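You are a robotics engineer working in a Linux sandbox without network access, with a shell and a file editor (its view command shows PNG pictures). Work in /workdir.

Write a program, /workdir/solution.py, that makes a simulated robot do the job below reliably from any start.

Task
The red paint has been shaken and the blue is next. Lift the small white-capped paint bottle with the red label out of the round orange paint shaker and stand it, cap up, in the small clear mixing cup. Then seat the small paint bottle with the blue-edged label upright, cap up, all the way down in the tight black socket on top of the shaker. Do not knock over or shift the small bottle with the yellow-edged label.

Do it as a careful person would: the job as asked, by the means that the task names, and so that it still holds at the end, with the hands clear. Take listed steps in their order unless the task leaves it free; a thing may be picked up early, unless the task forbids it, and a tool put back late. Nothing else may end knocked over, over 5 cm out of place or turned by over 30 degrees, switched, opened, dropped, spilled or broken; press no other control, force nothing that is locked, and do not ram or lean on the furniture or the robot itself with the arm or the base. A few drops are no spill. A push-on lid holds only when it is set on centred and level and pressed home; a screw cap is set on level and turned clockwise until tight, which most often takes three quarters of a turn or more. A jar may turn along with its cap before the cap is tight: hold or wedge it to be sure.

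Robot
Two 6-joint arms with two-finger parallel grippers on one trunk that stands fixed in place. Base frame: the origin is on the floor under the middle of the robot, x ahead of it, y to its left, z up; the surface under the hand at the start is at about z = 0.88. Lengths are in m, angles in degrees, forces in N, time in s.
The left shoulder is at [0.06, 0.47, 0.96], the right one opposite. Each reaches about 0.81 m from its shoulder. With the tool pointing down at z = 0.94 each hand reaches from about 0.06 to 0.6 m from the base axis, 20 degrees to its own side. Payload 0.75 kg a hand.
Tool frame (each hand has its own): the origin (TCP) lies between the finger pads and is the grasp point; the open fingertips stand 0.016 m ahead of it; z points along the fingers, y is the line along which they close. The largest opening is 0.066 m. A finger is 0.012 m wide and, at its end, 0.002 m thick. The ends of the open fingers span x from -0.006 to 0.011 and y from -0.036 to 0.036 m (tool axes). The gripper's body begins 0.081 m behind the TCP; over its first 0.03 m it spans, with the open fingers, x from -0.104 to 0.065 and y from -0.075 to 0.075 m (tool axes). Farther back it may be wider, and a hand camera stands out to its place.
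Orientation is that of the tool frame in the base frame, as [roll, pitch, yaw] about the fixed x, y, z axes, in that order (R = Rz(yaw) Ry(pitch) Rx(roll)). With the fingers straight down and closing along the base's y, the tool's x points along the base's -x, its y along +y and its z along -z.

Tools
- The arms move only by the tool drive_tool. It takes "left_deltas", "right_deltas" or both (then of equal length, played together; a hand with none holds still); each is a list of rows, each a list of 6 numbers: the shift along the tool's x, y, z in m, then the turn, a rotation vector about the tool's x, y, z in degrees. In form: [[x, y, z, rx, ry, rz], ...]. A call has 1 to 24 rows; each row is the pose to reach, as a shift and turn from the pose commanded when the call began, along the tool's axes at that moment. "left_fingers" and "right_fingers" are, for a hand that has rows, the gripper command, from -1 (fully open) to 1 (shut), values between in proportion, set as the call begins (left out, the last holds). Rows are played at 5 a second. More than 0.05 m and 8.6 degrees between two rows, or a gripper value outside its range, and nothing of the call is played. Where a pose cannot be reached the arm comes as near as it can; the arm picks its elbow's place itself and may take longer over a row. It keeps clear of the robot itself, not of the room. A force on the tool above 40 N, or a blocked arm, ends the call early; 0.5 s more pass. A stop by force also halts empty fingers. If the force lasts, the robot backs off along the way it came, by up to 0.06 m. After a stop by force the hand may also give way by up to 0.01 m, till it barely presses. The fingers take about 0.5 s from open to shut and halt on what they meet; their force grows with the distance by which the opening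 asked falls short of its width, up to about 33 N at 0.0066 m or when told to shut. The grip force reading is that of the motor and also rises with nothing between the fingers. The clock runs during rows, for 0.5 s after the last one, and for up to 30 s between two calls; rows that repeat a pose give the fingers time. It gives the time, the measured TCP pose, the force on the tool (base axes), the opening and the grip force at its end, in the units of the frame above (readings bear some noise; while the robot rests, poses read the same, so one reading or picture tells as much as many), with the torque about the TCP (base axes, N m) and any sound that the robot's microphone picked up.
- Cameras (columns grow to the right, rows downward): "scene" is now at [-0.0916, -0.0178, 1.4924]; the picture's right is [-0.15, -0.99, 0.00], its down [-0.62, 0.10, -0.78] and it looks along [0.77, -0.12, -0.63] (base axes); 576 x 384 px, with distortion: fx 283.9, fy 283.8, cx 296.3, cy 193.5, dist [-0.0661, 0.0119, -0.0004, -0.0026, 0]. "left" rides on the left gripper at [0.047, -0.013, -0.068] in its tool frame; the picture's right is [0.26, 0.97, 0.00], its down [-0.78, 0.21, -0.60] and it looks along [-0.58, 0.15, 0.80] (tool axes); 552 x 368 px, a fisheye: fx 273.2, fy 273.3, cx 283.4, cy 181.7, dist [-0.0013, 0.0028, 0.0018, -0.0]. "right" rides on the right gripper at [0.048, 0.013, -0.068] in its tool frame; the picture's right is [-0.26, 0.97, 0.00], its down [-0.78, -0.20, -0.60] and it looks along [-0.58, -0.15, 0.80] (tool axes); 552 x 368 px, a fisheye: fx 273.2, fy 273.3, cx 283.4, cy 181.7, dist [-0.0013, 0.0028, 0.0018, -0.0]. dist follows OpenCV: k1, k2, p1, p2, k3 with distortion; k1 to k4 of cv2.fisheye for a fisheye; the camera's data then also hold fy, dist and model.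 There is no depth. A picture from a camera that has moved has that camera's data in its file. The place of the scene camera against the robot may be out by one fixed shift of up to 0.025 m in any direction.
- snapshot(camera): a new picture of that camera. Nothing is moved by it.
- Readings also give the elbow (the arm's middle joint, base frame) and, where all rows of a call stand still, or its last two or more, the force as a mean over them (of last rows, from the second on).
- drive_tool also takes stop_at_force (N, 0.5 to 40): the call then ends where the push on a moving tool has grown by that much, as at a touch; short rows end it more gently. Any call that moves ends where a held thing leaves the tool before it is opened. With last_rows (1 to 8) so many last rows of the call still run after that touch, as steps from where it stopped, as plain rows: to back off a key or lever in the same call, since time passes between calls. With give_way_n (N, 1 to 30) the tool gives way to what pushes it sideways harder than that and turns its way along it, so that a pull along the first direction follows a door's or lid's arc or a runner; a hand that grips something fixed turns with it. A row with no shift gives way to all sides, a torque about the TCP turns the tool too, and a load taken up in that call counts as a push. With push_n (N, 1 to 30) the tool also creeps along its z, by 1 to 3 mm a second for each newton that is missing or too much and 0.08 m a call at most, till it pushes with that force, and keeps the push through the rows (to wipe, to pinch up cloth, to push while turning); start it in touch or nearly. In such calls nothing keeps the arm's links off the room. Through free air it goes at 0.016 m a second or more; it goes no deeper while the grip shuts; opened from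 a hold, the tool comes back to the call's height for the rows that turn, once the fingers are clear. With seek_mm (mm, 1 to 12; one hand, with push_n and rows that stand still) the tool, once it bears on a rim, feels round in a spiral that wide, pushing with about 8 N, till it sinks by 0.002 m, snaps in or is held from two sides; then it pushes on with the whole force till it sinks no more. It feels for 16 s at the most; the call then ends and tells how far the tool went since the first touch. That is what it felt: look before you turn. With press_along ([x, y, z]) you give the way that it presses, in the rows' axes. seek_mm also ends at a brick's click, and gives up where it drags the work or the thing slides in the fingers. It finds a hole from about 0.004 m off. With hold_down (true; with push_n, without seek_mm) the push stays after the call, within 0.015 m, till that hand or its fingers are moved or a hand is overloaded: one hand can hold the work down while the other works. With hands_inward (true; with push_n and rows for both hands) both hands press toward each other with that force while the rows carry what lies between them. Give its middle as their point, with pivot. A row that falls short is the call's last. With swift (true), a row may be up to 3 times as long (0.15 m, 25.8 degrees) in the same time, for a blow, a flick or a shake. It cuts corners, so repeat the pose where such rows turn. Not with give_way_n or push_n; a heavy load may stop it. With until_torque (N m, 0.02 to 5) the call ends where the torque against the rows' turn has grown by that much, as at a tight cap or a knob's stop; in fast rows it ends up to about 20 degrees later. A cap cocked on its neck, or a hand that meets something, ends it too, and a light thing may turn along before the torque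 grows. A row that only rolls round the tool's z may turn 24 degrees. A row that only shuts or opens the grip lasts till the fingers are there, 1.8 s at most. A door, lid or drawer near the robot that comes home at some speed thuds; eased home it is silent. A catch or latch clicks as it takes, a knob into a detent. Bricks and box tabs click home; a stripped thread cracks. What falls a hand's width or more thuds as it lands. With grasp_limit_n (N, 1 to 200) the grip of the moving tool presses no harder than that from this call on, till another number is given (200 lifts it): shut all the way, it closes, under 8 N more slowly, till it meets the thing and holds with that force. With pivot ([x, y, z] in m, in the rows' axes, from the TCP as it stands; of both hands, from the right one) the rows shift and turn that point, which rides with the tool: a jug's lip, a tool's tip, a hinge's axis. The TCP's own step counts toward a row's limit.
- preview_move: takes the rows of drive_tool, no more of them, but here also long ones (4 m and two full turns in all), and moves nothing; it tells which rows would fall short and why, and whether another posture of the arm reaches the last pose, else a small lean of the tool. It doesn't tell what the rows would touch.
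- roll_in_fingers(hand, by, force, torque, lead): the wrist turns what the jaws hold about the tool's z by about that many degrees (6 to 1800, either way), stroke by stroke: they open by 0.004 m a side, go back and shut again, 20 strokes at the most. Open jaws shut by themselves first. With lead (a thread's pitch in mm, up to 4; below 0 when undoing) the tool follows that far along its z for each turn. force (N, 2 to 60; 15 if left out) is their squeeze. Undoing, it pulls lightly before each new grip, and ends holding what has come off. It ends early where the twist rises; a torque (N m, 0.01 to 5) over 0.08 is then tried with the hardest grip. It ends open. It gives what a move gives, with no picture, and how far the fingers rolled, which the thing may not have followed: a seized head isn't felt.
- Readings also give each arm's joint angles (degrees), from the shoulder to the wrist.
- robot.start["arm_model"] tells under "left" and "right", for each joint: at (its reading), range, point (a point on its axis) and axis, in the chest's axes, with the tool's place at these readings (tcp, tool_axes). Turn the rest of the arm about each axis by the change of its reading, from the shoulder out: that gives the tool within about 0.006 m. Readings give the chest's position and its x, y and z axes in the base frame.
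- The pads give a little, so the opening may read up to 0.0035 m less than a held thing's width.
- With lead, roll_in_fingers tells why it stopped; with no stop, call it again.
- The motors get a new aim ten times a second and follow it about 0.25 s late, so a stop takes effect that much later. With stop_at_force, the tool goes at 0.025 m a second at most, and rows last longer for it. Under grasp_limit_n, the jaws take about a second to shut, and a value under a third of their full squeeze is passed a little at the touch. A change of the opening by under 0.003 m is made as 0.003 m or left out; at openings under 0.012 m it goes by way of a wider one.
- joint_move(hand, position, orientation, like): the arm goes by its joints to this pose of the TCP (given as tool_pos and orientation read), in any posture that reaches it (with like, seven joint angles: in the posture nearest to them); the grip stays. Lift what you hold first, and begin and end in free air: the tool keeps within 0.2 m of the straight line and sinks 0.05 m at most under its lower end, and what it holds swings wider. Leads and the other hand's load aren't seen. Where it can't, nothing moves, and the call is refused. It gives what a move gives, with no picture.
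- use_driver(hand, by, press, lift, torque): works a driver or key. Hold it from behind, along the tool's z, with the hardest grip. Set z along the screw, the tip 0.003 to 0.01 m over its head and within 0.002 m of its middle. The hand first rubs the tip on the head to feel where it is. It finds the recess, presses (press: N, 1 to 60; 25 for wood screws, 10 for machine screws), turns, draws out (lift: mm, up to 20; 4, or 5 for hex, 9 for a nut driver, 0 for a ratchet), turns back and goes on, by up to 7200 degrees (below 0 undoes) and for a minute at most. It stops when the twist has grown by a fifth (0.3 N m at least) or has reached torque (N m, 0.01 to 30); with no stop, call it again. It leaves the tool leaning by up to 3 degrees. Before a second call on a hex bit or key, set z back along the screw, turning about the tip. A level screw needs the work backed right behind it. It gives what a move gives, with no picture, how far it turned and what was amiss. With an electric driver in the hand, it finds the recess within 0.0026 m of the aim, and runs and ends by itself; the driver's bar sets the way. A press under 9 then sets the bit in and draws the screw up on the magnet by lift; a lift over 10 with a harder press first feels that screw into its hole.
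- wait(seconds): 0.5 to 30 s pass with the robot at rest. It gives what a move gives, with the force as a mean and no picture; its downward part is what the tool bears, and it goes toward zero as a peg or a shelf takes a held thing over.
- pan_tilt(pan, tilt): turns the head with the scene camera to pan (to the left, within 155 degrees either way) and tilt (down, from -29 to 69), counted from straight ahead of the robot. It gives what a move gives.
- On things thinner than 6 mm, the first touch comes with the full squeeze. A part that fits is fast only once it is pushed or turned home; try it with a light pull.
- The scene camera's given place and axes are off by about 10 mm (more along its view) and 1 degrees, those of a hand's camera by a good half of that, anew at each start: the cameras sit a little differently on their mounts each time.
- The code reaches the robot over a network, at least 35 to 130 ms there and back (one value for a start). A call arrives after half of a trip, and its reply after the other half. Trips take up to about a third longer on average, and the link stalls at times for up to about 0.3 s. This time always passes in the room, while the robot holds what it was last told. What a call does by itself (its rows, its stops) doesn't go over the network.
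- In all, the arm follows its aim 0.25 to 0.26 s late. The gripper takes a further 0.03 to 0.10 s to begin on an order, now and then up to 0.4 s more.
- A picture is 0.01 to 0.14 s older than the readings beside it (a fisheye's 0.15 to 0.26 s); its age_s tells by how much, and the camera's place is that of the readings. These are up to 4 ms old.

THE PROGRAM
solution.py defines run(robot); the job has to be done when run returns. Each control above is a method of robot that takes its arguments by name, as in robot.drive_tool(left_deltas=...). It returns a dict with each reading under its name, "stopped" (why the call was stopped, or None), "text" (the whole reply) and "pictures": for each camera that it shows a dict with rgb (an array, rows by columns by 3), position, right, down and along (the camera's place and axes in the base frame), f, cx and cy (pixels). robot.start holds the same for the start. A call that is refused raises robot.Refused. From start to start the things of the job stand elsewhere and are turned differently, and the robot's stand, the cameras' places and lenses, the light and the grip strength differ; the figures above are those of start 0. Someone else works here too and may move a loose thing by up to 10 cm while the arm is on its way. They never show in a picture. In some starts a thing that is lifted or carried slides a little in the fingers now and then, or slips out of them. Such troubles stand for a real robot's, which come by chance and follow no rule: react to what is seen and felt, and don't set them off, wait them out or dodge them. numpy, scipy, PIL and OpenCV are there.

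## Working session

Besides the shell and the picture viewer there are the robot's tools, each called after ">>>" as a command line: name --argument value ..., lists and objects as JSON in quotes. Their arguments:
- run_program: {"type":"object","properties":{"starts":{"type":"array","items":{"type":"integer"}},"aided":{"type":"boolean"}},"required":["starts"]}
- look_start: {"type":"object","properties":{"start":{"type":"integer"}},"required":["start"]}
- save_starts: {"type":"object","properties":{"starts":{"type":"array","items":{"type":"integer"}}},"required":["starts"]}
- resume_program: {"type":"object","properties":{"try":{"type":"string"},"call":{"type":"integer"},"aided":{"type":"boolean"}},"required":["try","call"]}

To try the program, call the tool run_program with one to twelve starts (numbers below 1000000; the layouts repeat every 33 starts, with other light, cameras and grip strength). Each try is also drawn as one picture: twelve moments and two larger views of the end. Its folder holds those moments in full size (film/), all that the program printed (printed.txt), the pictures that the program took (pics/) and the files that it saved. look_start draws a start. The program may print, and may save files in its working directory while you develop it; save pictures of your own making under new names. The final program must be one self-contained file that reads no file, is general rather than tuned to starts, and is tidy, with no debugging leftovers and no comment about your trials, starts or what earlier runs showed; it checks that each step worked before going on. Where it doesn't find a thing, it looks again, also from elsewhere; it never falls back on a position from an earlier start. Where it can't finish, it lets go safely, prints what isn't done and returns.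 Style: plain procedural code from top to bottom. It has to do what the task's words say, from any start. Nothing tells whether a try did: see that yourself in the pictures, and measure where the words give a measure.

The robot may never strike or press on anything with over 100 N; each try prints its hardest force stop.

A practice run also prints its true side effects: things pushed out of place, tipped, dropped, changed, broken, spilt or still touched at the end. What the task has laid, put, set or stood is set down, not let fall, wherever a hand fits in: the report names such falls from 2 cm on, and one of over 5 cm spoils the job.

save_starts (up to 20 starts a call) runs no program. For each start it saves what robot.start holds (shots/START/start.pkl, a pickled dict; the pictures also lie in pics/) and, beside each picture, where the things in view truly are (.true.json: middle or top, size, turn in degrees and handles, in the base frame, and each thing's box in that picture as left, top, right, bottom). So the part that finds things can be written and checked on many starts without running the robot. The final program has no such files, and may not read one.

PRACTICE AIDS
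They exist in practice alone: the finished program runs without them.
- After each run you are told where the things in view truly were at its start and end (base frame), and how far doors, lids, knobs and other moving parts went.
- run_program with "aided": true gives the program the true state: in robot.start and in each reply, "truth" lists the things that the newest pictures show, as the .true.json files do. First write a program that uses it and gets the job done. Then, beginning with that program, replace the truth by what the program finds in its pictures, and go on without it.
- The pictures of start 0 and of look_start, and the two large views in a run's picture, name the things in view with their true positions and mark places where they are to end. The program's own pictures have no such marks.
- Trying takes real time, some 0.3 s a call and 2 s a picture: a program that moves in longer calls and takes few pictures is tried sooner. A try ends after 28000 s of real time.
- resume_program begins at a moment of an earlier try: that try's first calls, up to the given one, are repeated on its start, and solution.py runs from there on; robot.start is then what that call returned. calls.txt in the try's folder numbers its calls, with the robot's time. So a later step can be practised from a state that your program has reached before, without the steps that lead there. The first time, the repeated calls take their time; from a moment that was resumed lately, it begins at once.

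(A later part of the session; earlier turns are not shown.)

```bash
cd /workdir && wc -l src/*.py && cat src/a_head.py src/b_vision.py
```

```text
   52 src/a_head.py
  307 src/b_vision.py
  180 src/c_arm.py
  277 src/d_estimate.py
  174 src/e_plan.py
  439 src/f_task.py
   59 src/z_debug.py
 1488 total
"""Moves the red paint bottle from the shaker to the mixing cup, then seats the blue one.

Everything on the bench is round, so each thing is found by fitting its outline in the
pictures.  The same fits calibrate the arm and its camera while the job goes on.
Lengths are in m and angles in radians, unless a name or a comment says otherwise.
"""
from types import SimpleNamespace

import cv2
import numpy as np
from scipy.spatial.transform import Rotation

UP = np.array([0.0, 0.0, 1.0])
BENCH = 0.88
SEAT = BENCH + 0.071        # floor of the shaker's socket
CUP_FLOOR = BENCH + 0.004


def round_shape(profile, rings, body):
    """A body of revolution, given in mm from the foot up.

    profile: (height, radius, colour within the outline at this corner, and on the side above it);
    None leaves that piece of the outline out.  rings: (height, radius, colour above the ring) of
    circles that show as edges.  body: a colour, and heights at which the side has it.
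    """
    return SimpleNamespace(profile=np.array([row[:2] for row in profile]) / 1000,
                           corners=[row[2] for row in profile], sides=[row[3] for row in profile],
                           rings=[(z / 1000, r / 1000, colour) for z, r, colour in rings],
                           colour=body[0], heights=np.array(body[1]) / 1000)


BOTTLE = round_shape([(0, 13, 'not pale', 'any'), (31.5, 13.15, None, 'any'), (45.6, 13.3, 'any', 'any'),
                      (52.4, 8.9, None, 'any'), (78, 8.5, None, None)],
                     [(31.5, 13.15, 'pale'), (78, 8.5, 'any')], ('pale', (36, 42, 48, 58, 66, 74)))
SHAKER = round_shape([(0, 56.6, 'dark', None), (4, 56.6, None, 'orange'), (46, 46.6, 'orange', 'orange'),
                      (53, 44.8, 'orange', 'orange'), (58.2, 40, 'orange', 'orange'), (60.9, 32, 'orange', None),
                      (62, 8, None, None), (66.5, 8, None, None), (66.6, 15.8, 'dark', 'dark'),
                      (77.3, 19.7, 'dark', 'dark'), (78.9, 17.6, 'dark', None)], [], ('orange', (15, 30, 45, 55)))
CUP = round_shape([(0, 20.2, 'any', 'any'), (50, 26.2, None, None)], [(50, 26.2, 'any')],
                  ('pale', (8, 18, 28, 38, 46)))
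CAN = round_shape([(0, 33.8, 'any', 'any'), (148, 34, None, None), (178, 14, None, None), (197, 6, None, None)],
                  [], ('not wood', (20, 60, 100, 140, 160)))

# Edges of a finger near its tip, in the tool frame, with y counted outward from the pad.
FINGER_EDGES = np.array([[(14.7, 17.9, -20), (7.4, 2.2, 16)], [(4, 0, 15.9), (-1.2, 0, 15.9)],
                         [(-2.9, 0.1, 14), (-16.7, 4, -24)]]) / 1000


class Trouble(Exception):
    """A step did not work out."""


# ---------------------------------------------------------------- geometry

def turn(vector):
    return cv2.Rodrigues(np.asarray(vector, float))[0]


def turn_vector(matrix):
    return Rotation.from_matrix(matrix).as_rotvec()


def unit(v):
    return v / (np.linalg.norm(v, axis=-1, keepdims=True) + 1e-12)


def nearest_rotation(matrix):
    u, _, v = np.linalg.svd(np.asarray(matrix, float))
    return u @ v


def frame_on(axis):
    """A rotation whose third column is the axis."""
    helper = np.eye(3)[0] if abs(axis[0]) < 0.9 else np.eye(3)[1]
    second = unit(np.cross(axis, helper))
    return np.column_stack([np.cross(second, axis), second, axis])


def angle_between(a, b):
    return np.arccos(np.clip(np.dot(unit(a), unit(b)), -1, 1))


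def flat_distance(a, b):
    return float(np.hypot(a[0] - b[0], a[1] - b[1]))


# ---------------------------------------------------------------- pictures

def make_view(picture):
    """A picture with its camera and the images that the searches need."""
    rgb = cv2.GaussianBlur(picture['rgb'].astype(np.float32) / 255, (0, 0), 0.7)
    mix = np.array([[33, 33, 33], [90, -90, 0], [45, 45, -90]], np.float32)
    view = SimpleNamespace(
        p=np.array(picture['position'], float), lens=picture, rgb=rgb, opponent=rgb @ mix.T,
        R=nearest_rotation(np.column_stack([picture['right'], picture['down'], picture['along']])),
        masked=np.zeros(rgb.shape[:2], np.uint8))
    smooth = cv2.GaussianBlur(view.opponent, (0, 0), 0.8)
    view.slopes = [cv2.Sobel(smooth, cv2.CV_32F, *order) / 8 for order in ((1, 0), (0, 1))]
    view.colours = colour_classes(rgb)
    return view


def colour_classes(rgb):
    """How pale, orange, red, blue and yellow each pixel is, judged against the bench's wood."""
    total = rgb.sum(2) + 0.05
    warm, green = (rgb[..., 0] - rgb[..., 2]) / total, rgb[..., 1] / total
    wood = (warm > 0.11) & (warm < 0.3) & (green > 0.305) & (total > 0.8) & (rgb[..., 0] < 0.97)
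    if wood.sum() > 2000:
        tint = np.median(rgb[wood], axis=0)
        rgb = rgb * (np.array([0.71, 0.58, 0.39], np.float32) / tint) * (tint.sum() / 1.68)
        total = rgb.sum(2) + 0.05
        warm, green = (rgb[..., 0] - rgb[..., 2]) / total, rgb[..., 1] / total

    def ramp(value, zero, one):
        return np.clip((value - zero) / (one - zero), 0, 1).astype(np.float32)

    pale = ramp(warm, 0.15, 0.10) * ramp(warm, -0.12, -0.06) * ramp(total, 0.6, 0.9)
    return {'pale': pale, 'not pale': 1 - pale, 'dark': ramp(total / np.median(total), 0.62, 0.42),
            'orange': ramp(warm, 0.24, 0.32) * ramp(green, 0.31, 0.29) * ramp(green, 0.17, 0.21),
            'red': ramp(warm, 0.24, 0.34) * ramp(green, 0.23, 0.19),
            'blue': ramp(warm, -0.03, -0.13),
            'yellow': ramp(warm, 0.21, 0.29) * ramp(green, 0.32, 0.345),
            'not wood': 1 - ramp(abs(warm - 0.185), 0.09, 0.06) * ramp(green, 0.29, 0.31)}


def project(view, points):
    q = (points - view.p) @ view.R
    lens, k = view.lens, view.lens['dist']
    if lens['model'] == 'fisheye':
        r = np.hypot(q[..., 0], q[..., 1]) + 1e-12
        t = np.arctan2(r, q[..., 2])
        t2 = t * t
        scale = t * (1 + t2 * (k[0] + t2 * (k[1] + t2 * (k[2] + t2 * k[3])))) / r
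        x, y = q[..., 0] * scale, q[..., 1] * scale
    else:
        depth = np.maximum(q[..., 2], 1e-3)
        a, b = q[..., 0] / depth, q[..., 1] / depth
        r2 = np.minimum(a * a + b * b, 3)
        scale = 1 + r2 * (k[0] + r2 * (k[1] + r2 * k[4]))
        x = a * scale + 2 * k[2] * a * b + k[3] * (r2 + 2 * a * a)
        y = b * scale + k[2] * (r2 + 2 * b * b) + 2 * k[3] * a * b
    return np.stack([lens['f'] * x + lens['cx'], lens['fy'] * y + lens['cy']], -1)


def sample(image, pixels, how=cv2.INTER_LINEAR):
    """The image's values at an array of (column, row) places of any shape."""
    flat = pixels.reshape(-1, 2).astype(np.float32)
    grid = np.resize(flat, (len(flat) // 1024 + 1, 1024, 2))
    values = cv2.remap(image, grid, None, how, borderMode=cv2.BORDER_REPLICATE)
    return values.reshape((-1,) + image.shape[2:])[:len(flat)].reshape(pixels.shape[:-1] + image.shape[2:])


def in_sight(view, pixels):
    height, width = view.masked.shape
    inside = (pixels > 3).all(-1) & (pixels < [width - 4, height - 4]).all(-1)
    return inside & (sample(view.masked, pixels, cv2.INTER_NEAREST) == 0)


def image_normals(view, points, tangents):
    pixels = project(view, points)
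    along = unit(project(view, points + 1e-4 * tangents) - pixels)
    return pixels, np.stack([-along[..., 1], along[..., 0]], -1)


def nearest_edges(view, pixels, normals, reach, inner=()):
    """Looks along each normal for an edge, best one with the named colour behind it.

    Gives where the edges are and how much each counts.
    """
    steps = np.arange(-reach - 1, reach + 1.01, 0.5)
    line = pixels[:, None] + normals[:, None] * steps[:, None]
    along = normals[:, None, ::-1] * [1, -1]
    colours = sum(sample(view.opponent, line + k * along, cv2.INTER_CUBIC) for k in (-1.5, 0, 1.5)) / 3
    slope = np.linalg.norm(colours[:, 2:] - colours[:, :-2], axis=2)
    before, middle, after = slope[:, :-2], slope[:, 1:-1], slope[:, 2:]
    steps, fitting = steps[2:-2], np.ones(middle.shape)
    for name in set(inner) - {'any'}:
        rows = inner == name
        fitting[rows] = 0.15 + 0.85 * sample(view.colours[name], line[rows, 2:-2] - 2 * normals[rows, None])
    merit = np.minimum(middle, 6 + 0.1 * middle) * np.exp(-(steps / reach) ** 2) * fitting
    merit *= (middle >= before) & (middle > after)
    best = np.arange(len(pixels)), merit.argmax(1)
    bend = np.minimum(before[best] - 2 * middle[best] + after[best], -1e-6)
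    found = merit[best] > 0.7
    shift = found * (steps[best[1]] + 0.25 * (before[best] - after[best]) / bend)
    return pixels + normals * shift[:, None], found * np.minimum(middle[best] / 5, 1) * np.minimum(2 * fitting[best], 1)


# ---------------------------------------------------------------- round things in a picture

def covered(points, eye, solids):
    """Which points are hidden from the eye by solids, each given as (shape, foot, axis)."""
    path = points[:, None] + unit(eye - points)[:, None] * np.geomspace(0.002, 0.25, 48)[:, None]
    hidden = np.zeros(len(points), bool)
    for shape, foot, axis in solids:
        height = (path - foot) @ axis
        radius = np.linalg.norm(path - foot - height[..., None] * axis, axis=2)
        hidden |= (radius < np.interp(height, *shape.profile.T, left=0, right=0) - 0.0003).any(1)
    return hidden


def outline(view, shape, foot, axis, spacing):
    """The edges of a shape that the camera sees, so many pixels apart.

    Gives their points, tangents (whose image normals point outward) and inner colours.
    """
    frame = frame_on(axis)
    eye = (view.p - foot) @ frame
    away, bearing = np.hypot(eye[0], eye[1]), np.arctan2(eye[1], eye[0])
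    step = spacing * np.linalg.norm(eye - [0, 0, 0.04]) / view.lens['f']
    rise = np.diff(shape.profile, axis=0)
    faces = np.vstack([(-1, 0), unit(rise[:, ::-1] * [-1, 1]), (1, 0)])      # normals as (up, out)
    pieces = []

    def spatial(up, out, a):
        return np.column_stack([out * np.cos(a), out * np.sin(a), up + 0 * a])

    def add_circle(z, r, colour, outward, faces=None):
        a = np.linspace(0, 2 * np.pi, max(8, int(5 * r / step)), endpoint=False)
        if faces is not None:
            facing = faces[:, :1] * (eye[2] - z) + faces[:, 1:] * (away * np.cos(a) - r)
            a = a[facing[0] * facing[1] < 0]
        a = a + bearing
        pieces.append((spatial(z, r, a), spatial(0, 1, a + np.pi / 2), spatial(*outward, a), [colour] * len(a)))

    for i, (z, r) in enumerate(shape.profile):
        if shape.corners[i]:
            add_circle(z, r, shape.corners[i], faces[i] + faces[i + 1], faces[i:i + 2])
        if shape.sides[i]:
            grazing = (r + rise[i, 1] / rise[i, 0] * (eye[2] - z)) / (away + 1e-9)
            for a in bearing + np.array([-1, 1]) * np.arccos(grazing) if abs(grazing) < 1 else ():
                line = spatial(*rise[i], a)[0]
                count = int(np.linalg.norm(np.cross(line, unit(eye - spatial(z, r, a)[0]))) / step + 0.5)
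                t, a = (np.arange(count) + 0.5) / max(count, 1), np.full(count, a)
                pieces.append((spatial(z, r, a) + t[:, None] * line, unit(spatial(*rise[i], a)),
                               spatial(*faces[i + 1], a), [shape.sides[i]] * count))
    for z, r, colour in shape.rings:
        add_circle(z, r, colour, (-1, 0))
    points, tangents, outward, colours = (np.concatenate(part) for part in zip(*pieces))
    tangents *= np.where((np.cross(points - eye, tangents) * outward).sum(1) < 0, -1, 1)[:, None]
    points, tangents = points @ frame.T + foot, tangents @ frame.T
    facing = ~covered(points, view.p, [(shape, foot, axis)])
    return points[facing], tangents[facing], colours[facing]


def surface(view, shape, foot, axis, heights, bearings=(-0.8, -0.3, 0.3, 0.8)):
    """Points on the side of a shape that faces the camera."""
    toward = unit(np.cross(axis, np.cross(view.p - foot, axis)))
    across = np.cross(axis, toward)
    return np.array([foot + z * axis + np.interp(z, *shape.profile.T) * (np.cos(a) * toward + np.sin(a) * across)
                     for z in heights for a in bearings])


def match_scores(view, shape, foot, axis, shifts, solids):
    """How well the picture shows the shape at each shift from a pose; 1 is a perfect match."""
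    scores = np.zeros(len(shifts))
    marks = surface(view, shape, foot, axis, shape.heights)
    marks = marks[~covered(marks, view.p, solids)]
    if not len(marks):
        return scores
    pixels = project(view, marks + shifts[:, None])
    seen = in_sight(view, pixels)
    colour = (sample(view.colours[shape.colour], pixels) * seen).sum(1) / np.maximum(seen.sum(1), 8)
    likely = colour > 0.35
    if not likely.any():
        return scores
    points, tangents, _ = outline(view, shape, foot, axis, 3)
    keep = np.linspace(0, len(points) - 1, min(len(points), 70)).astype(int)
    least = 0.6 * len(keep)
    keep = keep[~covered(points[keep], view.p, solids)]
    if len(keep) < 10:
        return scores
    normals = image_normals(view, points[keep], tangents[keep])[1]
    pixels = project(view, points[keep] + shifts[likely, None])
    seen = in_sight(view, pixels)
    dx, dy = (sample(slope, pixels) for slope in view.slopes)
    across = np.linalg.norm(dx * normals[:, :1] + dy * normals[:, 1:], axis=2)
    along = np.linalg.norm(dy * normals[:, :1] - dx * normals[:, 1:], axis=2)
    edge = np.maximum(across - along, 0) / (across + along + 1.0)
    scores[likely] = 1.5 * colour[likely] * (edge * seen).sum(1) / np.maximum(seen.sum(1), least)
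    return scores


def search(view, shape, centre, radius, axes=(UP,), solids=(), count=3):
    """The likeliest poses of a shape whose foot is level with centre and within radius of it.

    Gives (score, foot, axis), best first.
    """
    distance = np.linalg.norm(view.p - centre)
    tile = min(2 * radius, 0.25 * distance)
    ticks = np.linspace(-tile / 2, tile / 2, int(tile * view.lens['f'] / distance / 1.7) + 2)
    shifts = np.stack(np.meshgrid(ticks, ticks, [0.0]), -1).reshape(-1, 3)
    tiles = int(np.ceil(2 * radius / tile - 1e-6))
    offsets = (np.arange(tiles) - (tiles - 1) / 2) * tile
    found, best, apart = [], [], 1.5 * shape.profile[:, 1].max()
    for middle in centre + np.stack(np.meshgrid(offsets, offsets, [0.0]), -1).reshape(-1, 3):
        if flat_distance(middle, centre) < radius + tile / 2:
            for axis in axes:
                scores = match_scores(view, shape, middle, axis, shifts, solids)
                scores *= np.linalg.norm(middle + shifts - centre, axis=1) < 1.1 * radius
                found += [(scores[i], middle + shifts[i], axis) for i in np.argsort(-scores)[:40] if scores[i] > 0.25]
    for score, foot, axis in sorted(found, key=lambda candidate: -candidate[0]):
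        if len(best) < count and all(flat_distance(foot + 0.035 * axis, f + 0.035 * a) > apart for _, f, a in best):
            best.append((score, foot, axis))
    return best


def fit(view, shape, foot, axis, solids=(), spread=(0.015, 0.08), reaches=(5, 4, 3, 2, 2)):
    """Refines a pose on the picture's edges; spread tells how far it may shift and tilt.

    Gives the foot, the axis, their covariance (shift, then tilt) and the share of the
    visible outline that lies on an edge; or None if too little of the shape is in sight.
    """
    frame, start, x = frame_on(axis), foot + 0.04 * axis, np.zeros(5)
    prior = np.diag(1 / np.repeat(spread, [3, 2]) ** 2)

    def pose(x):
        rotation = turn(frame[:, :2] @ x[3:]) @ frame
        return start + x[:3] - 0.04 * rotation[:, 2], rotation

    def misses(x):
        foot, rotation = pose(x)
        return ((project(view, local @ rotation.T + foot) - edges) * normals).sum(1)

    for reach in reaches:
        foot, rotation = pose(x)
        points, tangents, colours = outline(view, shape, foot, rotation[:, 2], 2.5)
        pixels, normals = image_normals(view, points, tangents)
        seen = in_sight(view, pixels) & ~covered(points, view.p, solids)
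        if seen.sum() < max(16, 0.12 * len(seen)):
            return None
        local, normals = (points[seen] - foot) @ rotation, normals[seen]
        edges, strength = nearest_edges(view, pixels[seen], normals, reach, colours[seen])
        for _ in range(3):
            miss = misses(x)
            jacobian = np.column_stack([(misses(x + 1e-5 * e) - miss) / 1e-5 for e in np.eye(5)])
            weight = strength / (1 + (3 * miss / reach) ** 2) ** 2
            information = jacobian.T @ (jacobian * weight[:, None])
            x = x - np.linalg.solve(information + prior, jacobian.T @ (weight * miss) + prior @ x)
    foot, rotation = pose(x)
    return SimpleNamespace(foot=foot, axis=rotation[:, 2], seen=seen.mean(),
                           covariance=np.linalg.inv(information + 0.01 * prior),
                           quality=np.mean((abs(misses(x)) < 0.8) & (strength > 0.3)))


def label_colour(view, foot, axis, solids=()):
    """'red', 'blue' or 'yellow' by the label's coloured edges, or None if they don't show."""
    bands = [surface(view, BOTTLE, foot, axis, heights, np.linspace(-0.9, 0.9, 9))
             for heights in ((0.001, 0.002, 0.003), (0.0285, 0.0297, 0.031))]
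    shares = dict(red=0.0, blue=0.0, yellow=0.0)
    for points in bands:
        pixels = project(view, points)
        seen = (in_sight(view, pixels) & ~covered(points, view.p, solids)).reshape(3, -1)
        for name in shares:
            shares[name] += (sample(view.colours[name], pixels).reshape(3, -1) * seen).max(0).mean()
    first, second = sorted(shares, key=shares.get, reverse=True)[:2]
    return first if shares[first] > 0.15 + 2 * shares[second] else None
```

```bash
cd /workdir && cat src/c_arm.py src/d_estimate.py
```

```text
# ---------------------------------------------------------------- the arms

JOINTS = [0, 1, 3, 4, 5, 6]                             # the third reading is no joint
FRICTION = np.radians([0.13, 0.95, 0.33, 0.3, 0.35, 0.35])      # how far each joint trails its aim
UPPER_ARM, FOREARM, HAND = 0.3059, 0.3, 0.2
CROOK = np.radians(11.31)                               # the upper arm's lean at a reading of zero
OPEN = 0.066


def make_arm(start, hand, first):
    """An arm's model and state; its calibration takes the estimate's entries from first on."""
    model, chest = start['arm_model'][hand], np.array(start['chest position'])
    arm = SimpleNamespace(
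        hand=hand, zero=np.radians(model['at'])[JOINTS], limits=np.radians(model['range'])[JOINTS].T,
        axes=unit(np.array(model['axis'], float)[JOINTS]), points=np.array(model['point'])[JOINTS] + chest,
        tcp=np.array(model['tcp']) + chest, tool=nearest_rotation(np.transpose(model['tool_axes'])),
        offsets=slice(first, first + 6), camera_turn=slice(first + 6, first + 9),
        lag=np.array([FRICTION, -FRICTION]), camera=None, mount=None, held=None, looks=0)
    arm.shoulder = arm.points[1]
    take_readings(arm, start)
    arm.aim, arm.last_look = read_pose(start, hand), arm.q
    return arm


def forward(arm, q):
    """The tool's position and rotation at these joint angles, and the Jacobian."""
    rotation, shift, axes, points = np.eye(3), np.zeros(3), [], []
    for axis, point, angle in zip(arm.axes, arm.points, q - arm.zero):
        axes.append(rotation @ axis)
        points.append(rotation @ point + shift)
        rotation = rotation @ turn(axis * angle)
        shift = points[-1] - rotation @ point
    tcp, axes = rotation @ arm.tcp + shift, np.array(axes)
    return tcp, rotation @ arm.tool, np.vstack([np.cross(axes, tcp - np.array(points)).T, axes.T])


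def inverse(arm, p, R, q):
    """The joint angles near q that come closest to a pose, and whether they reach it."""
    scale = np.array([1, 1, 1, 0.2, 0.2, 0.2])
    for _ in range(25):
        tcp, tool, jacobian = forward(arm, q)
        miss, jacobian = np.r_[p - tcp, turn_vector(R @ tool.T)] * scale, jacobian * scale[:, None]
        if miss @ miss < 1e-10:
            break
        step = np.linalg.solve(jacobian.T @ jacobian + (1e-7 + 0.05 * miss @ miss) * np.eye(6), jacobian.T @ miss)
        q = np.clip(q + step * min(1, 0.4 / abs(step).max()), *arm.limits)
    return q, miss @ miss < 1e-7


def posture(arm, p, R):
    """The joint angles that reach a pose with the elbow up and the wrist well bent, or None."""
    wrist = p - HAND * R[:, 2] - arm.shoulder
    span = np.linalg.norm(wrist)
    if span > UPPER_ARM + FOREARM - 0.009 or np.hypot(wrist[0], wrist[1]) < 0.12:
        return None
    yaw, lean = np.arctan2(wrist[1], wrist[0]), np.arccos(wrist[2] / span)
    upper = lean - np.arccos((UPPER_ARM ** 2 + span ** 2 - FOREARM ** 2) / (2 * UPPER_ARM * span)) - CROOK
    fore = lean + np.arccos((FOREARM ** 2 + span ** 2 - UPPER_ARM ** 2) / (2 * FOREARM * span))
    local = (turn(yaw * UP) @ turn([0, fore, 0])).T @ R
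    q = np.array([yaw, upper, fore - upper, np.arctan2(local[1, 2], local[0, 2]),
                  np.arccos(np.clip(local[2, 2], -1, 1)), np.arctan2(local[2, 1], -local[2, 0])])
    q[[0, 3, 5]] *= np.sign(arm.axes[0, 2])             # the left arm mirrors the right
    within = (q > arm.limits[0] + 0.1).all() and (q < arm.limits[1] - 0.1).all()
    return q if within and q[4] > 0.2 and abs(q[3]) < 2.2 else None


def read_pose(reply, hand):
    rotation = Rotation.from_euler('xyz', reply[hand + '_orientation'], degrees=True)
    return np.array(reply[hand + '_tool_pos'], float), rotation.as_matrix()


def take_readings(arm, reply):
    rough = np.radians(reply[arm.hand + '_joint angles'])[JOINTS]
    arm.q = inverse(arm, *read_pose(reply, arm.hand), rough)[0]
    arm.gap = reply[arm.hand + '_finger_gap']


def true_joints(w, arm):
    return arm.q + w.x[arm.offsets]


def tool_pose(w, arm):
    """Where the tool truly is, by the readings and the calibration."""
    return forward(arm, true_joints(w, arm))[:2]


def tool_rotation(heading, pitch):
    """The tool pointing along a heading, pitched down, with its fingers closing level."""
    z = np.array([np.cos(heading) * np.cos(pitch), np.sin(heading) * np.cos(pitch), -np.sin(pitch)])
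    y = np.array([-np.sin(heading), np.cos(heading), 0.0])
    return np.column_stack([np.cross(y, z), y, z])


def heading_to(arm, point):
    return np.arctan2(point[1] - arm.shoulder[1], point[0] - arm.shoulder[0])


def between(a, b, step, turn_step=0.1):
    """Evenly spaced poses that lead from pose a to pose b."""
    shift, twist = b[0] - a[0], turn_vector(b[1] @ a[1].T)
    count = int(max(np.linalg.norm(shift) / step, np.linalg.norm(twist) / turn_step)) + 1
    return [(a[0] + shift * k / count, turn(twist * k / count) @ a[1]) for k in range(1, count + 1)]


def command_present_pose(w, arm, reply):
    """Makes the pose of a reply the commanded one, from which the next rows count."""
    arm.aim = read_pose(reply, arm.hand)
    try:
        take_readings(arm, w.robot.joint_move(
            hand=arm.hand, position=reply[arm.hand + '_tool_pos'],
            orientation=reply[arm.hand + '_orientation'], like=reply[arm.hand + '_joint angles']))
    except w.robot.Refused:
        pass


def send(w, arm, aims, **options):
    """Plays a list of commanded poses; gives why it was stopped, or None."""
    origin, axes = arm.aim
    rows = [np.r_[(p - origin) @ axes, np.degrees(turn_vector(axes.T @ R))].tolist() for p, R in aims]
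    reply = w.robot.drive_tool(**{arm.hand + '_deltas': rows}, **options)
    take_readings(arm, reply)
    arm.aim = aims[-1]
    if reply['stopped']:
        command_present_pose(w, arm, reply)
    return reply['stopped']


def follow(w, arm, poses, touching=False):
    """Leads the tool through true poses, aiming each joint ahead by what its friction takes.

    Gives why it was stopped, or None.
    """
    begin = q = arm.q
    middle, half = arm.lag.mean(0), (arm.lag[0] - arm.lag[1]) / 2
    aims, sense = [arm.aim], np.zeros(6)
    for p, R in poses:
        goal = inverse(arm, p, R, q + w.x[arm.offsets])[0] - w.x[arm.offsets]
        moving = abs(goal - q) > np.radians(0.06)
        sense = np.where(moving, np.sign(goal - q), sense)
        q = goal
        command = q - middle + half * sense
        aims += between(aims[-1], forward(arm, command)[:2], 0.048, 0.14)
    aims = aims[1:] + [aims[-1]]
    for first in range(0, len(aims), 24):
        stopped = send(w, arm, aims[first:first + 24])
        if stopped:
            return stopped
    if not touching:
        for j in np.flatnonzero((sense != 0) & (abs(q - begin) > np.radians(0.15))):
            side = int(sense[j] > 0)
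            arm.lag[side, j] += 0.5 * np.clip(arm.q[j] - command[j] - arm.lag[side, j], -0.02, 0.02)
    return None


def move(w, arm, p, R, step=0.03, touching=False):
    return follow(w, arm, between(tool_pose(w, arm), (p, R), step), touching)


def relax(w, arm, **options):
    """Takes the strain off the joints, so that the tool stays where it is."""
    rest = forward(arm, arm.q - arm.lag.mean(0))[:2]
    return send(w, arm, between(arm.aim, rest, 0.048, 0.14) + [rest], **options)


def set_fingers(w, arm, gap):
    relax(w, arm, **{arm.hand + '_fingers': float(np.clip(1 - 2 * gap / OPEN, -1, 1))})


def settle(w, arm, p, R, point=np.zeros(3), within=0.0008, tries=6):
    """Moves until a point that rides with the tool is where this pose puts it; gives the miss."""
    for _ in range(tries):
        here, axes = tool_pose(w, arm)
        miss = (p + R @ point - here - axes @ point) * [1, 1, 0.5]
        if np.linalg.norm(miss) < within and np.linalg.norm(turn_vector(R @ axes.T)) < 0.02:
            break
        move(w, arm, p, R, 0.012)
    here, axes = tool_pose(w, arm)
    return p + R @ point - here - axes @ point


# ---------------------------------------------------------------- the estimate
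# One Kalman filter holds each arm's joint offsets and camera turn, and where the things stand.

MOVABLE = ('shaker', 'cup', 'red', 'blue', 'yellow')
CELLS = np.arange(-0.8, 1.0, 0.01)              # the grid of the bench's map, along x and y


def make_world(robot):
    arms = {hand: make_arm(robot.start, hand, 9 * i) for i, hand in enumerate(('right', 'left'))}
    spread = np.radians([1.0, 1.2, 1.5, 2.5, 2.5, 2.5, 0.5, 0.5, 0.5] * 2)
    return SimpleNamespace(robot=robot, arms=arms, things={}, x=np.zeros(18), P=np.diag(spread ** 2),
                           bench=None, spot=None, set_down=set())


def put(w, name, shape, foot, spread, axis=None):
    """Enters a thing that stands flat, or is loose with an axis of its own.

    Its place against the shaker's is known to within spread.
    """
    if name not in w.things:
        w.things[name] = SimpleNamespace(shape=shape, index=slice(len(w.x), len(w.x) + 2))
        w.x, w.P = np.pad(w.x, (0, 2)), np.pad(w.P, (0, 2))
    thing, shaker = w.things[name], w.things['shaker']
    thing.z, thing.standing, thing.axis = foot[2], axis is None, UP if axis is None else axis
    w.x[thing.index] = foot[:2]
    w.P[thing.index, :] = w.P[shaker.index, :] * (thing is not shaker)
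    w.P[:, thing.index] = w.P[:, shaker.index] * (thing is not shaker)
    w.P[thing.index, thing.index] += spread ** 2 * np.eye(2)


def place_of(w, name):
    return np.r_[w.x[w.things[name].index], w.things[name].z]


def solids_but(w, *names):
    """The things as (shape, foot, axis), without those named."""
    return [(thing.shape, place_of(w, name), thing.axis) for name, thing in w.things.items() if name not in names]


def camera_pose(arm, x):
    p, R = forward(arm, arm.q + x[arm.offsets])[:2]
    R = R @ turn(x[arm.camera_turn])
    return p + R @ arm.mount[0], R @ arm.mount[1]


def finger_edges(gap, camera_y):
    """Points along both fingers' visible edges, with tangents that have the finger on one side."""
    points, tangents = [], []
    for side in (-1, 1):
        for k, (a, b) in enumerate((FINGER_EDGES + [0, gap / 2, 0]) * [1, side, 1]):
            if k == 0 or gap / 2 - side * camera_y > 0.008:
                count = 6 if k == 1 else 14
                points.append(np.linspace(a, b, count + 2)[1:-1])
                tangents.append(np.tile(unit(b - a) * side, (count, 1)))
    return np.vstack(points), np.vstack(tangents)


def find_mount(arm, view):
    """Where the camera truly sits on the hand, from the open fingers; None if they aren't clear."""
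    nominal_p, nominal_R = view.p, view.R = arm.camera
    points, tangents = finger_edges(arm.gap, nominal_p[1])
    normals = image_normals(view, points, tangents)[1]
    light = np.log(cv2.GaussianBlur(view.opponent[..., 0], (0, 0), 1.5) + 10)
    ticks = np.arange(-21, 22, 1.5) / 1000
    shifts = np.stack(np.meshgrid(ticks, ticks, ticks), -1).reshape(-1, 3)
    pixels = project(view, points - shifts[:, None])
    contrast = sample(light, pixels + 4 * normals) - sample(light, pixels - 4 * normals)
    x = np.r_[shifts[np.clip(contrast, -0.5, 0.5).mean(1).argmax()], 0, 0, 0]
    prior = np.diag(1 / np.repeat([0.01, 0.01], 3) ** 2)

    def misses(x):
        view.p, view.R = nominal_p + x[:3], turn(x[3:]) @ nominal_R
        return ((project(view, points) - edges) * normals).sum(1)

    view.p = nominal_p + x[:3]
    for reach in (7, 5, 3, 2):
        pixels, normals = image_normals(view, points, tangents)
        edges, strength = nearest_edges(view, pixels, normals, reach)
        for _ in range(3):
            jacobian = np.column_stack([(misses(x + 1e-5 * e) - misses(x)) / 1e-5 for e in np.eye(6)])
            miss = misses(x)
            weight = strength / (1 + (3 * miss / reach) ** 2)
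            x = x - np.linalg.solve(jacobian.T @ (jacobian * weight[:, None]) + prior,
                                    jacobian.T @ (weight * miss) + prior @ x)
        miss = misses(x)
    return (view.p, view.R) if np.mean((abs(miss) < 0.8) & (strength > 0.5)) > 0.75 else None


def mask_fingers(w, arm, view):
    p, R = tool_pose(w, arm)
    tips = FINGER_EDGES.reshape(-1, 3)
    roots = np.array([(0.022, 0.034, -0.05), (0.022, 0, -0.05), (-0.026, 0.004, -0.05), (-0.026, 0.034, -0.05)])
    for side in (-1, 1):
        corners = (np.vstack([tips, roots]) + [0, arm.gap / 2, 0]) * [1, side, 1]
        hull = cv2.convexHull(project(view, corners @ R.T + p).astype(np.int32))
        cv2.fillConvexPoly(view.masked, hull, 1)
    view.masked = cv2.dilate(view.masked, np.ones((7, 7), np.uint8))


def hand_view(w, arm):
    """A picture from the resting hand, with the camera where the estimate has it."""
    relax(w, arm)
    picture = w.robot.snapshot(camera=arm.hand)['pictures'][arm.hand]
    view = make_view(picture)
    if arm.camera is None:
        p, R = forward(arm, arm.q)[:2]
        arm.camera = (view.p - p) @ R, R.T @ view.R
    if arm.mount is None:
        arm.mount = find_mount(arm, view)
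        if arm.mount is None:
            raise Trouble('the %s camera does not show its fingers clearly' % arm.hand)
    travel = abs(arm.q - arm.last_look)
    w.P[arm.offsets, arm.offsets] += np.diag((np.radians(0.03) + 0.006 * travel + 0.003 * travel.max()) ** 2)
    arm.last_look = arm.q
    view.arm, view.found = arm, set()
    view.p, view.R = camera_pose(arm, w.x)
    mask_fingers(w, arm, view)
    return view


def absorb(w, view, name, seen):
    """Corrects the estimate by a fit of an upright thing; False if the two can't be squared."""
    arm, thing, tilts = view.arm, w.things[name], frame_on(seen.axis)[:, :2]
    middle = seen.foot + 0.04 * seen.axis
    sight, distance = unit(middle - view.p), np.linalg.norm(middle - view.p)
    noise = 0.5 * seen.covariance + np.diag([(0.0002 + 0.002 * distance) ** 2] * 3 + [0.008 ** 2] * 2)
    noise[:3, :3] += np.eye(3) * 0.003 ** 2 * (thing.shape is CAN) + np.outer(sight, sight) * (0.012 * distance) ** 2

    def surprise(x):
        p, R = camera_pose(arm, x)
        back = view.R @ R.T
        expected = back @ (np.r_[x[thing.index], thing.z + 0.04] - p) + view.p
        return np.r_[middle - expected, np.cross(back @ UP, seen.axis) @ tilts]

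    x = w.x.copy()
    for _ in range(3):
        now, H = surprise(x), np.zeros((5, len(x)))
        for i in np.r_[arm.offsets, arm.camera_turn, thing.index]:
            H[:, i] = (now - surprise(x + 1e-5 * np.eye(len(x))[i])) / 1e-5
        innovation, S = now + H @ (x - w.x), H @ w.P @ H.T + noise
        gain = w.P @ H.T @ np.linalg.inv(S)
        x = w.x + gain @ innovation
    chi = innovation @ np.linalg.solve(S, innovation)
    note('absorb', name, 'chi %.1f q %.2f seen %.2f d %.2f' % (chi, seen.quality, seen.seen, distance), (innovation * [1e3, 1e3, 1e3, 57, 57]).round(1))  # DEBUG
    if chi > 25:
        return False
    w.x, w.P = x, w.P - gain @ S @ gain.T
    view.p, view.R = camera_pose(arm, x)
    return True


def held_solids(w, arm):
    if arm.held is None:
        return []
    p, R = tool_pose(w, arm)
    return [(BOTTLE, p + R @ arm.held.foot, R @ arm.held.axis)]


def share_in_sight(view, shape, foot, axis, solids):
    points = outline(view, shape, foot, axis, 4)[0]
    return np.mean(in_sight(view, project(view, points)) & ~covered(points, view.p, solids))


def blockers(w, arm, name):
    """What may hide a thing from a hand's camera; the cup is clear and only blurs what is in it."""
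    inside = 'cup' in w.things and flat_distance(place_of(w, 'cup'), place_of(w, name)) < 0.02
    return solids_but(w, name, None if inside else 'cup') + held_solids(w, arm)


def sightings(w, view, name, radius, solids):
    """Good fits of a thing in a hand's picture: at its known pose, then at the likeliest ones round it."""
    thing, expected, arm = w.things[name], place_of(w, name), view.arm
    doubt = np.sqrt(w.P[thing.index, thing.index].trace())
    doubt += 0.3 * np.sqrt(w.P[arm.offsets, arm.offsets].trace()) * np.linalg.norm(expected - view.p)
    if doubt < 0.03 and not radius:
        seen = fit(view, thing.shape, expected, thing.axis, solids)
        note('direct', name, seen and (round(seen.quality, 2), round(seen.seen, 2)))  # DEBUG
        if seen and seen.quality > 0.8:
            yield seen
    axes = [thing.axis] if thing.axis[2] > 0.5 else [turn(a * UP) @ thing.axis for a in (-0.24, -0.12, 0, 0.12, 0.24)]
    for score, foot, axis in search(view, thing.shape, expected, max(np.clip(doubt, 0.008, 0.06), radius), axes, solids):
        seen = fit(view, thing.shape, foot, axis, solids) if score > 0.3 else None
        note('cand', name, radius, 'score %.2f' % score, foot.round(3), seen and round(seen.quality, 2), seen and thing.shape is BOTTLE and label_colour(view, seen.foot, seen.axis, solids))  # DEBUG
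        if seen and seen.quality > 0.6 and seen.seen > 0.25:
            yield seen


def accept(w, view, name, seen):
    """Takes a fit into the estimate: of a thing that is where it was, was moved, or is loose."""
    thing, was = w.things[name], place_of(w, name)
    if thing.standing and absorb(w, view, name, seen):
        return True
    if seen.quality < 0.7 or seen.seen < 0.3:
        return False
    if not thing.standing:
        put(w, name, thing.shape, seen.foot, 0.002, seen.axis)
        return True
    before = w.x.copy(), w.P.copy()
    put(w, name, thing.shape, np.r_[seen.foot[:2], thing.z], 0.03)
    if not absorb(w, view, name, seen):
        w.x, w.P = before
        return False
    say('MOVED', name, ((place_of(w, name) - was) * 1e3).round())  # DEBUG
    for other in w.things:
        if other != name and flat_distance(place_of(w, other), was) < 0.015 and w.things[other].z > thing.z:
            w.x[w.things[other].index] += (place_of(w, name) - was)[:2]
    return True


def locate(w, view, name, radius=0.0):
    """Finds a thing at its known place or within radius of it; a bottle takes its label's name."""
    shape, solids = w.things[name].shape, blockers(w, view.arm, name)
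    taken = [place_of(w, other) + 0.035 * w.things[other].axis for other in view.found if w.things[other].shape is shape]
    for seen in sightings(w, view, name, radius, solids):
        if all(np.linalg.norm(seen.foot + 0.035 * seen.axis - middle) > 0.022 for middle in taken):
            colour = label_colour(view, seen.foot, seen.axis, solids) if shape is BOTTLE else name
            if (name.startswith('bottle') or colour == name or not (colour or radius)) and accept(w, view, name, seen):
                w.things[colour or name] = w.things.pop(name)
                view.found.add(colour or name)
                return True
    return False


def look(w, arm, wanted=None):
    """Takes a picture and updates the things in it; the view tells their names.

    The wanted thing, and any that should be in plain sight and isn't, is looked for as far
    off as someone may have moved it; a mere guess that isn't there is dropped.
    """
    view = hand_view(w, arm)
    debug_save(w, view)  # DEBUG
    names = sorted(w.things, key=lambda n: (n != 'shaker', not w.things[n].standing, n.startswith('bottle')))
    for name in [name for name in names if not locate(w, view, name)]:
        thing = w.things[name]
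        if name not in view.found and thing.standing and thing.z == BENCH:
            plain = share_in_sight(view, thing.shape, place_of(w, name), UP, blockers(w, arm, name)) > 0.6
            if name in MOVABLE and (plain or name == wanted):
                locate(w, view, name, 0.13)
            elif plain and name.startswith('bottle') and 'shaker' in view.found:
                del w.things[name]
    arm.looks += 'shaker' in view.found
    debug_view(w, view, sorted(view.found))  # DEBUG
    return view


def scene_view(w, pan=0.0, tilt=42.0):
    """A picture from the head; once the shaker is known, it tells the camera's shift."""
    w.robot.pan_tilt(pan=pan, tilt=tilt)
    w.robot.wait(seconds=0.5)
    view = make_view(w.robot.snapshot(camera='scene')['pictures']['scene'])
    if 'shaker' in w.things:
        for score, foot, _ in search(view, SHAKER, place_of(w, 'shaker'), 0.07, count=1):
            if score > 0.45:
                view.p = view.p + place_of(w, 'shaker') - foot
    return view


def map_bench(w, view):
    """Notes the bench's front edge, its bare places, and how far each lies from the big appliances."""
    places = np.stack(np.meshgrid(CELLS, CELLS, [BENCH]), -1)[:, :, 0]
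    pixels, shaker = project(view, places), place_of(w, 'shaker')
    bare = (sample(view.colours['not wood'], pixels) < 0.5) & in_sight(view, pixels)
    before = (CELLS < shaker[0] - 0.08) & (bare[abs(CELLS - shaker[1]) < 0.25].mean(0) < 0.25)
    front = CELLS[before].max() + 0.01
    bare[~bare] = covered(places[~bare], view.p, solids_but(w))
    taken = (~bare & (CELLS > front + 0.02)).astype(np.uint8)
    big = cv2.morphologyEx(taken, cv2.MORPH_OPEN, cv2.getStructuringElement(cv2.MORPH_ELLIPSE, (13, 13)))
    w.bench = SimpleNamespace(front=front, bare=(bare & (CELLS > front)).astype(np.float32),
                              room=0.01 * cv2.distanceTransform(1 - big, cv2.DIST_L2, 5))
    debug_map(w, sample(view.lens['rgb'], pixels))  # DEBUG


def on_map(layer, points):
    cells = np.clip(np.rint((points[..., :2] - CELLS[0]) / 0.01).astype(int), 0, len(CELLS) - 1)
    return layer[cells[..., 1], cells[..., 0]]
```

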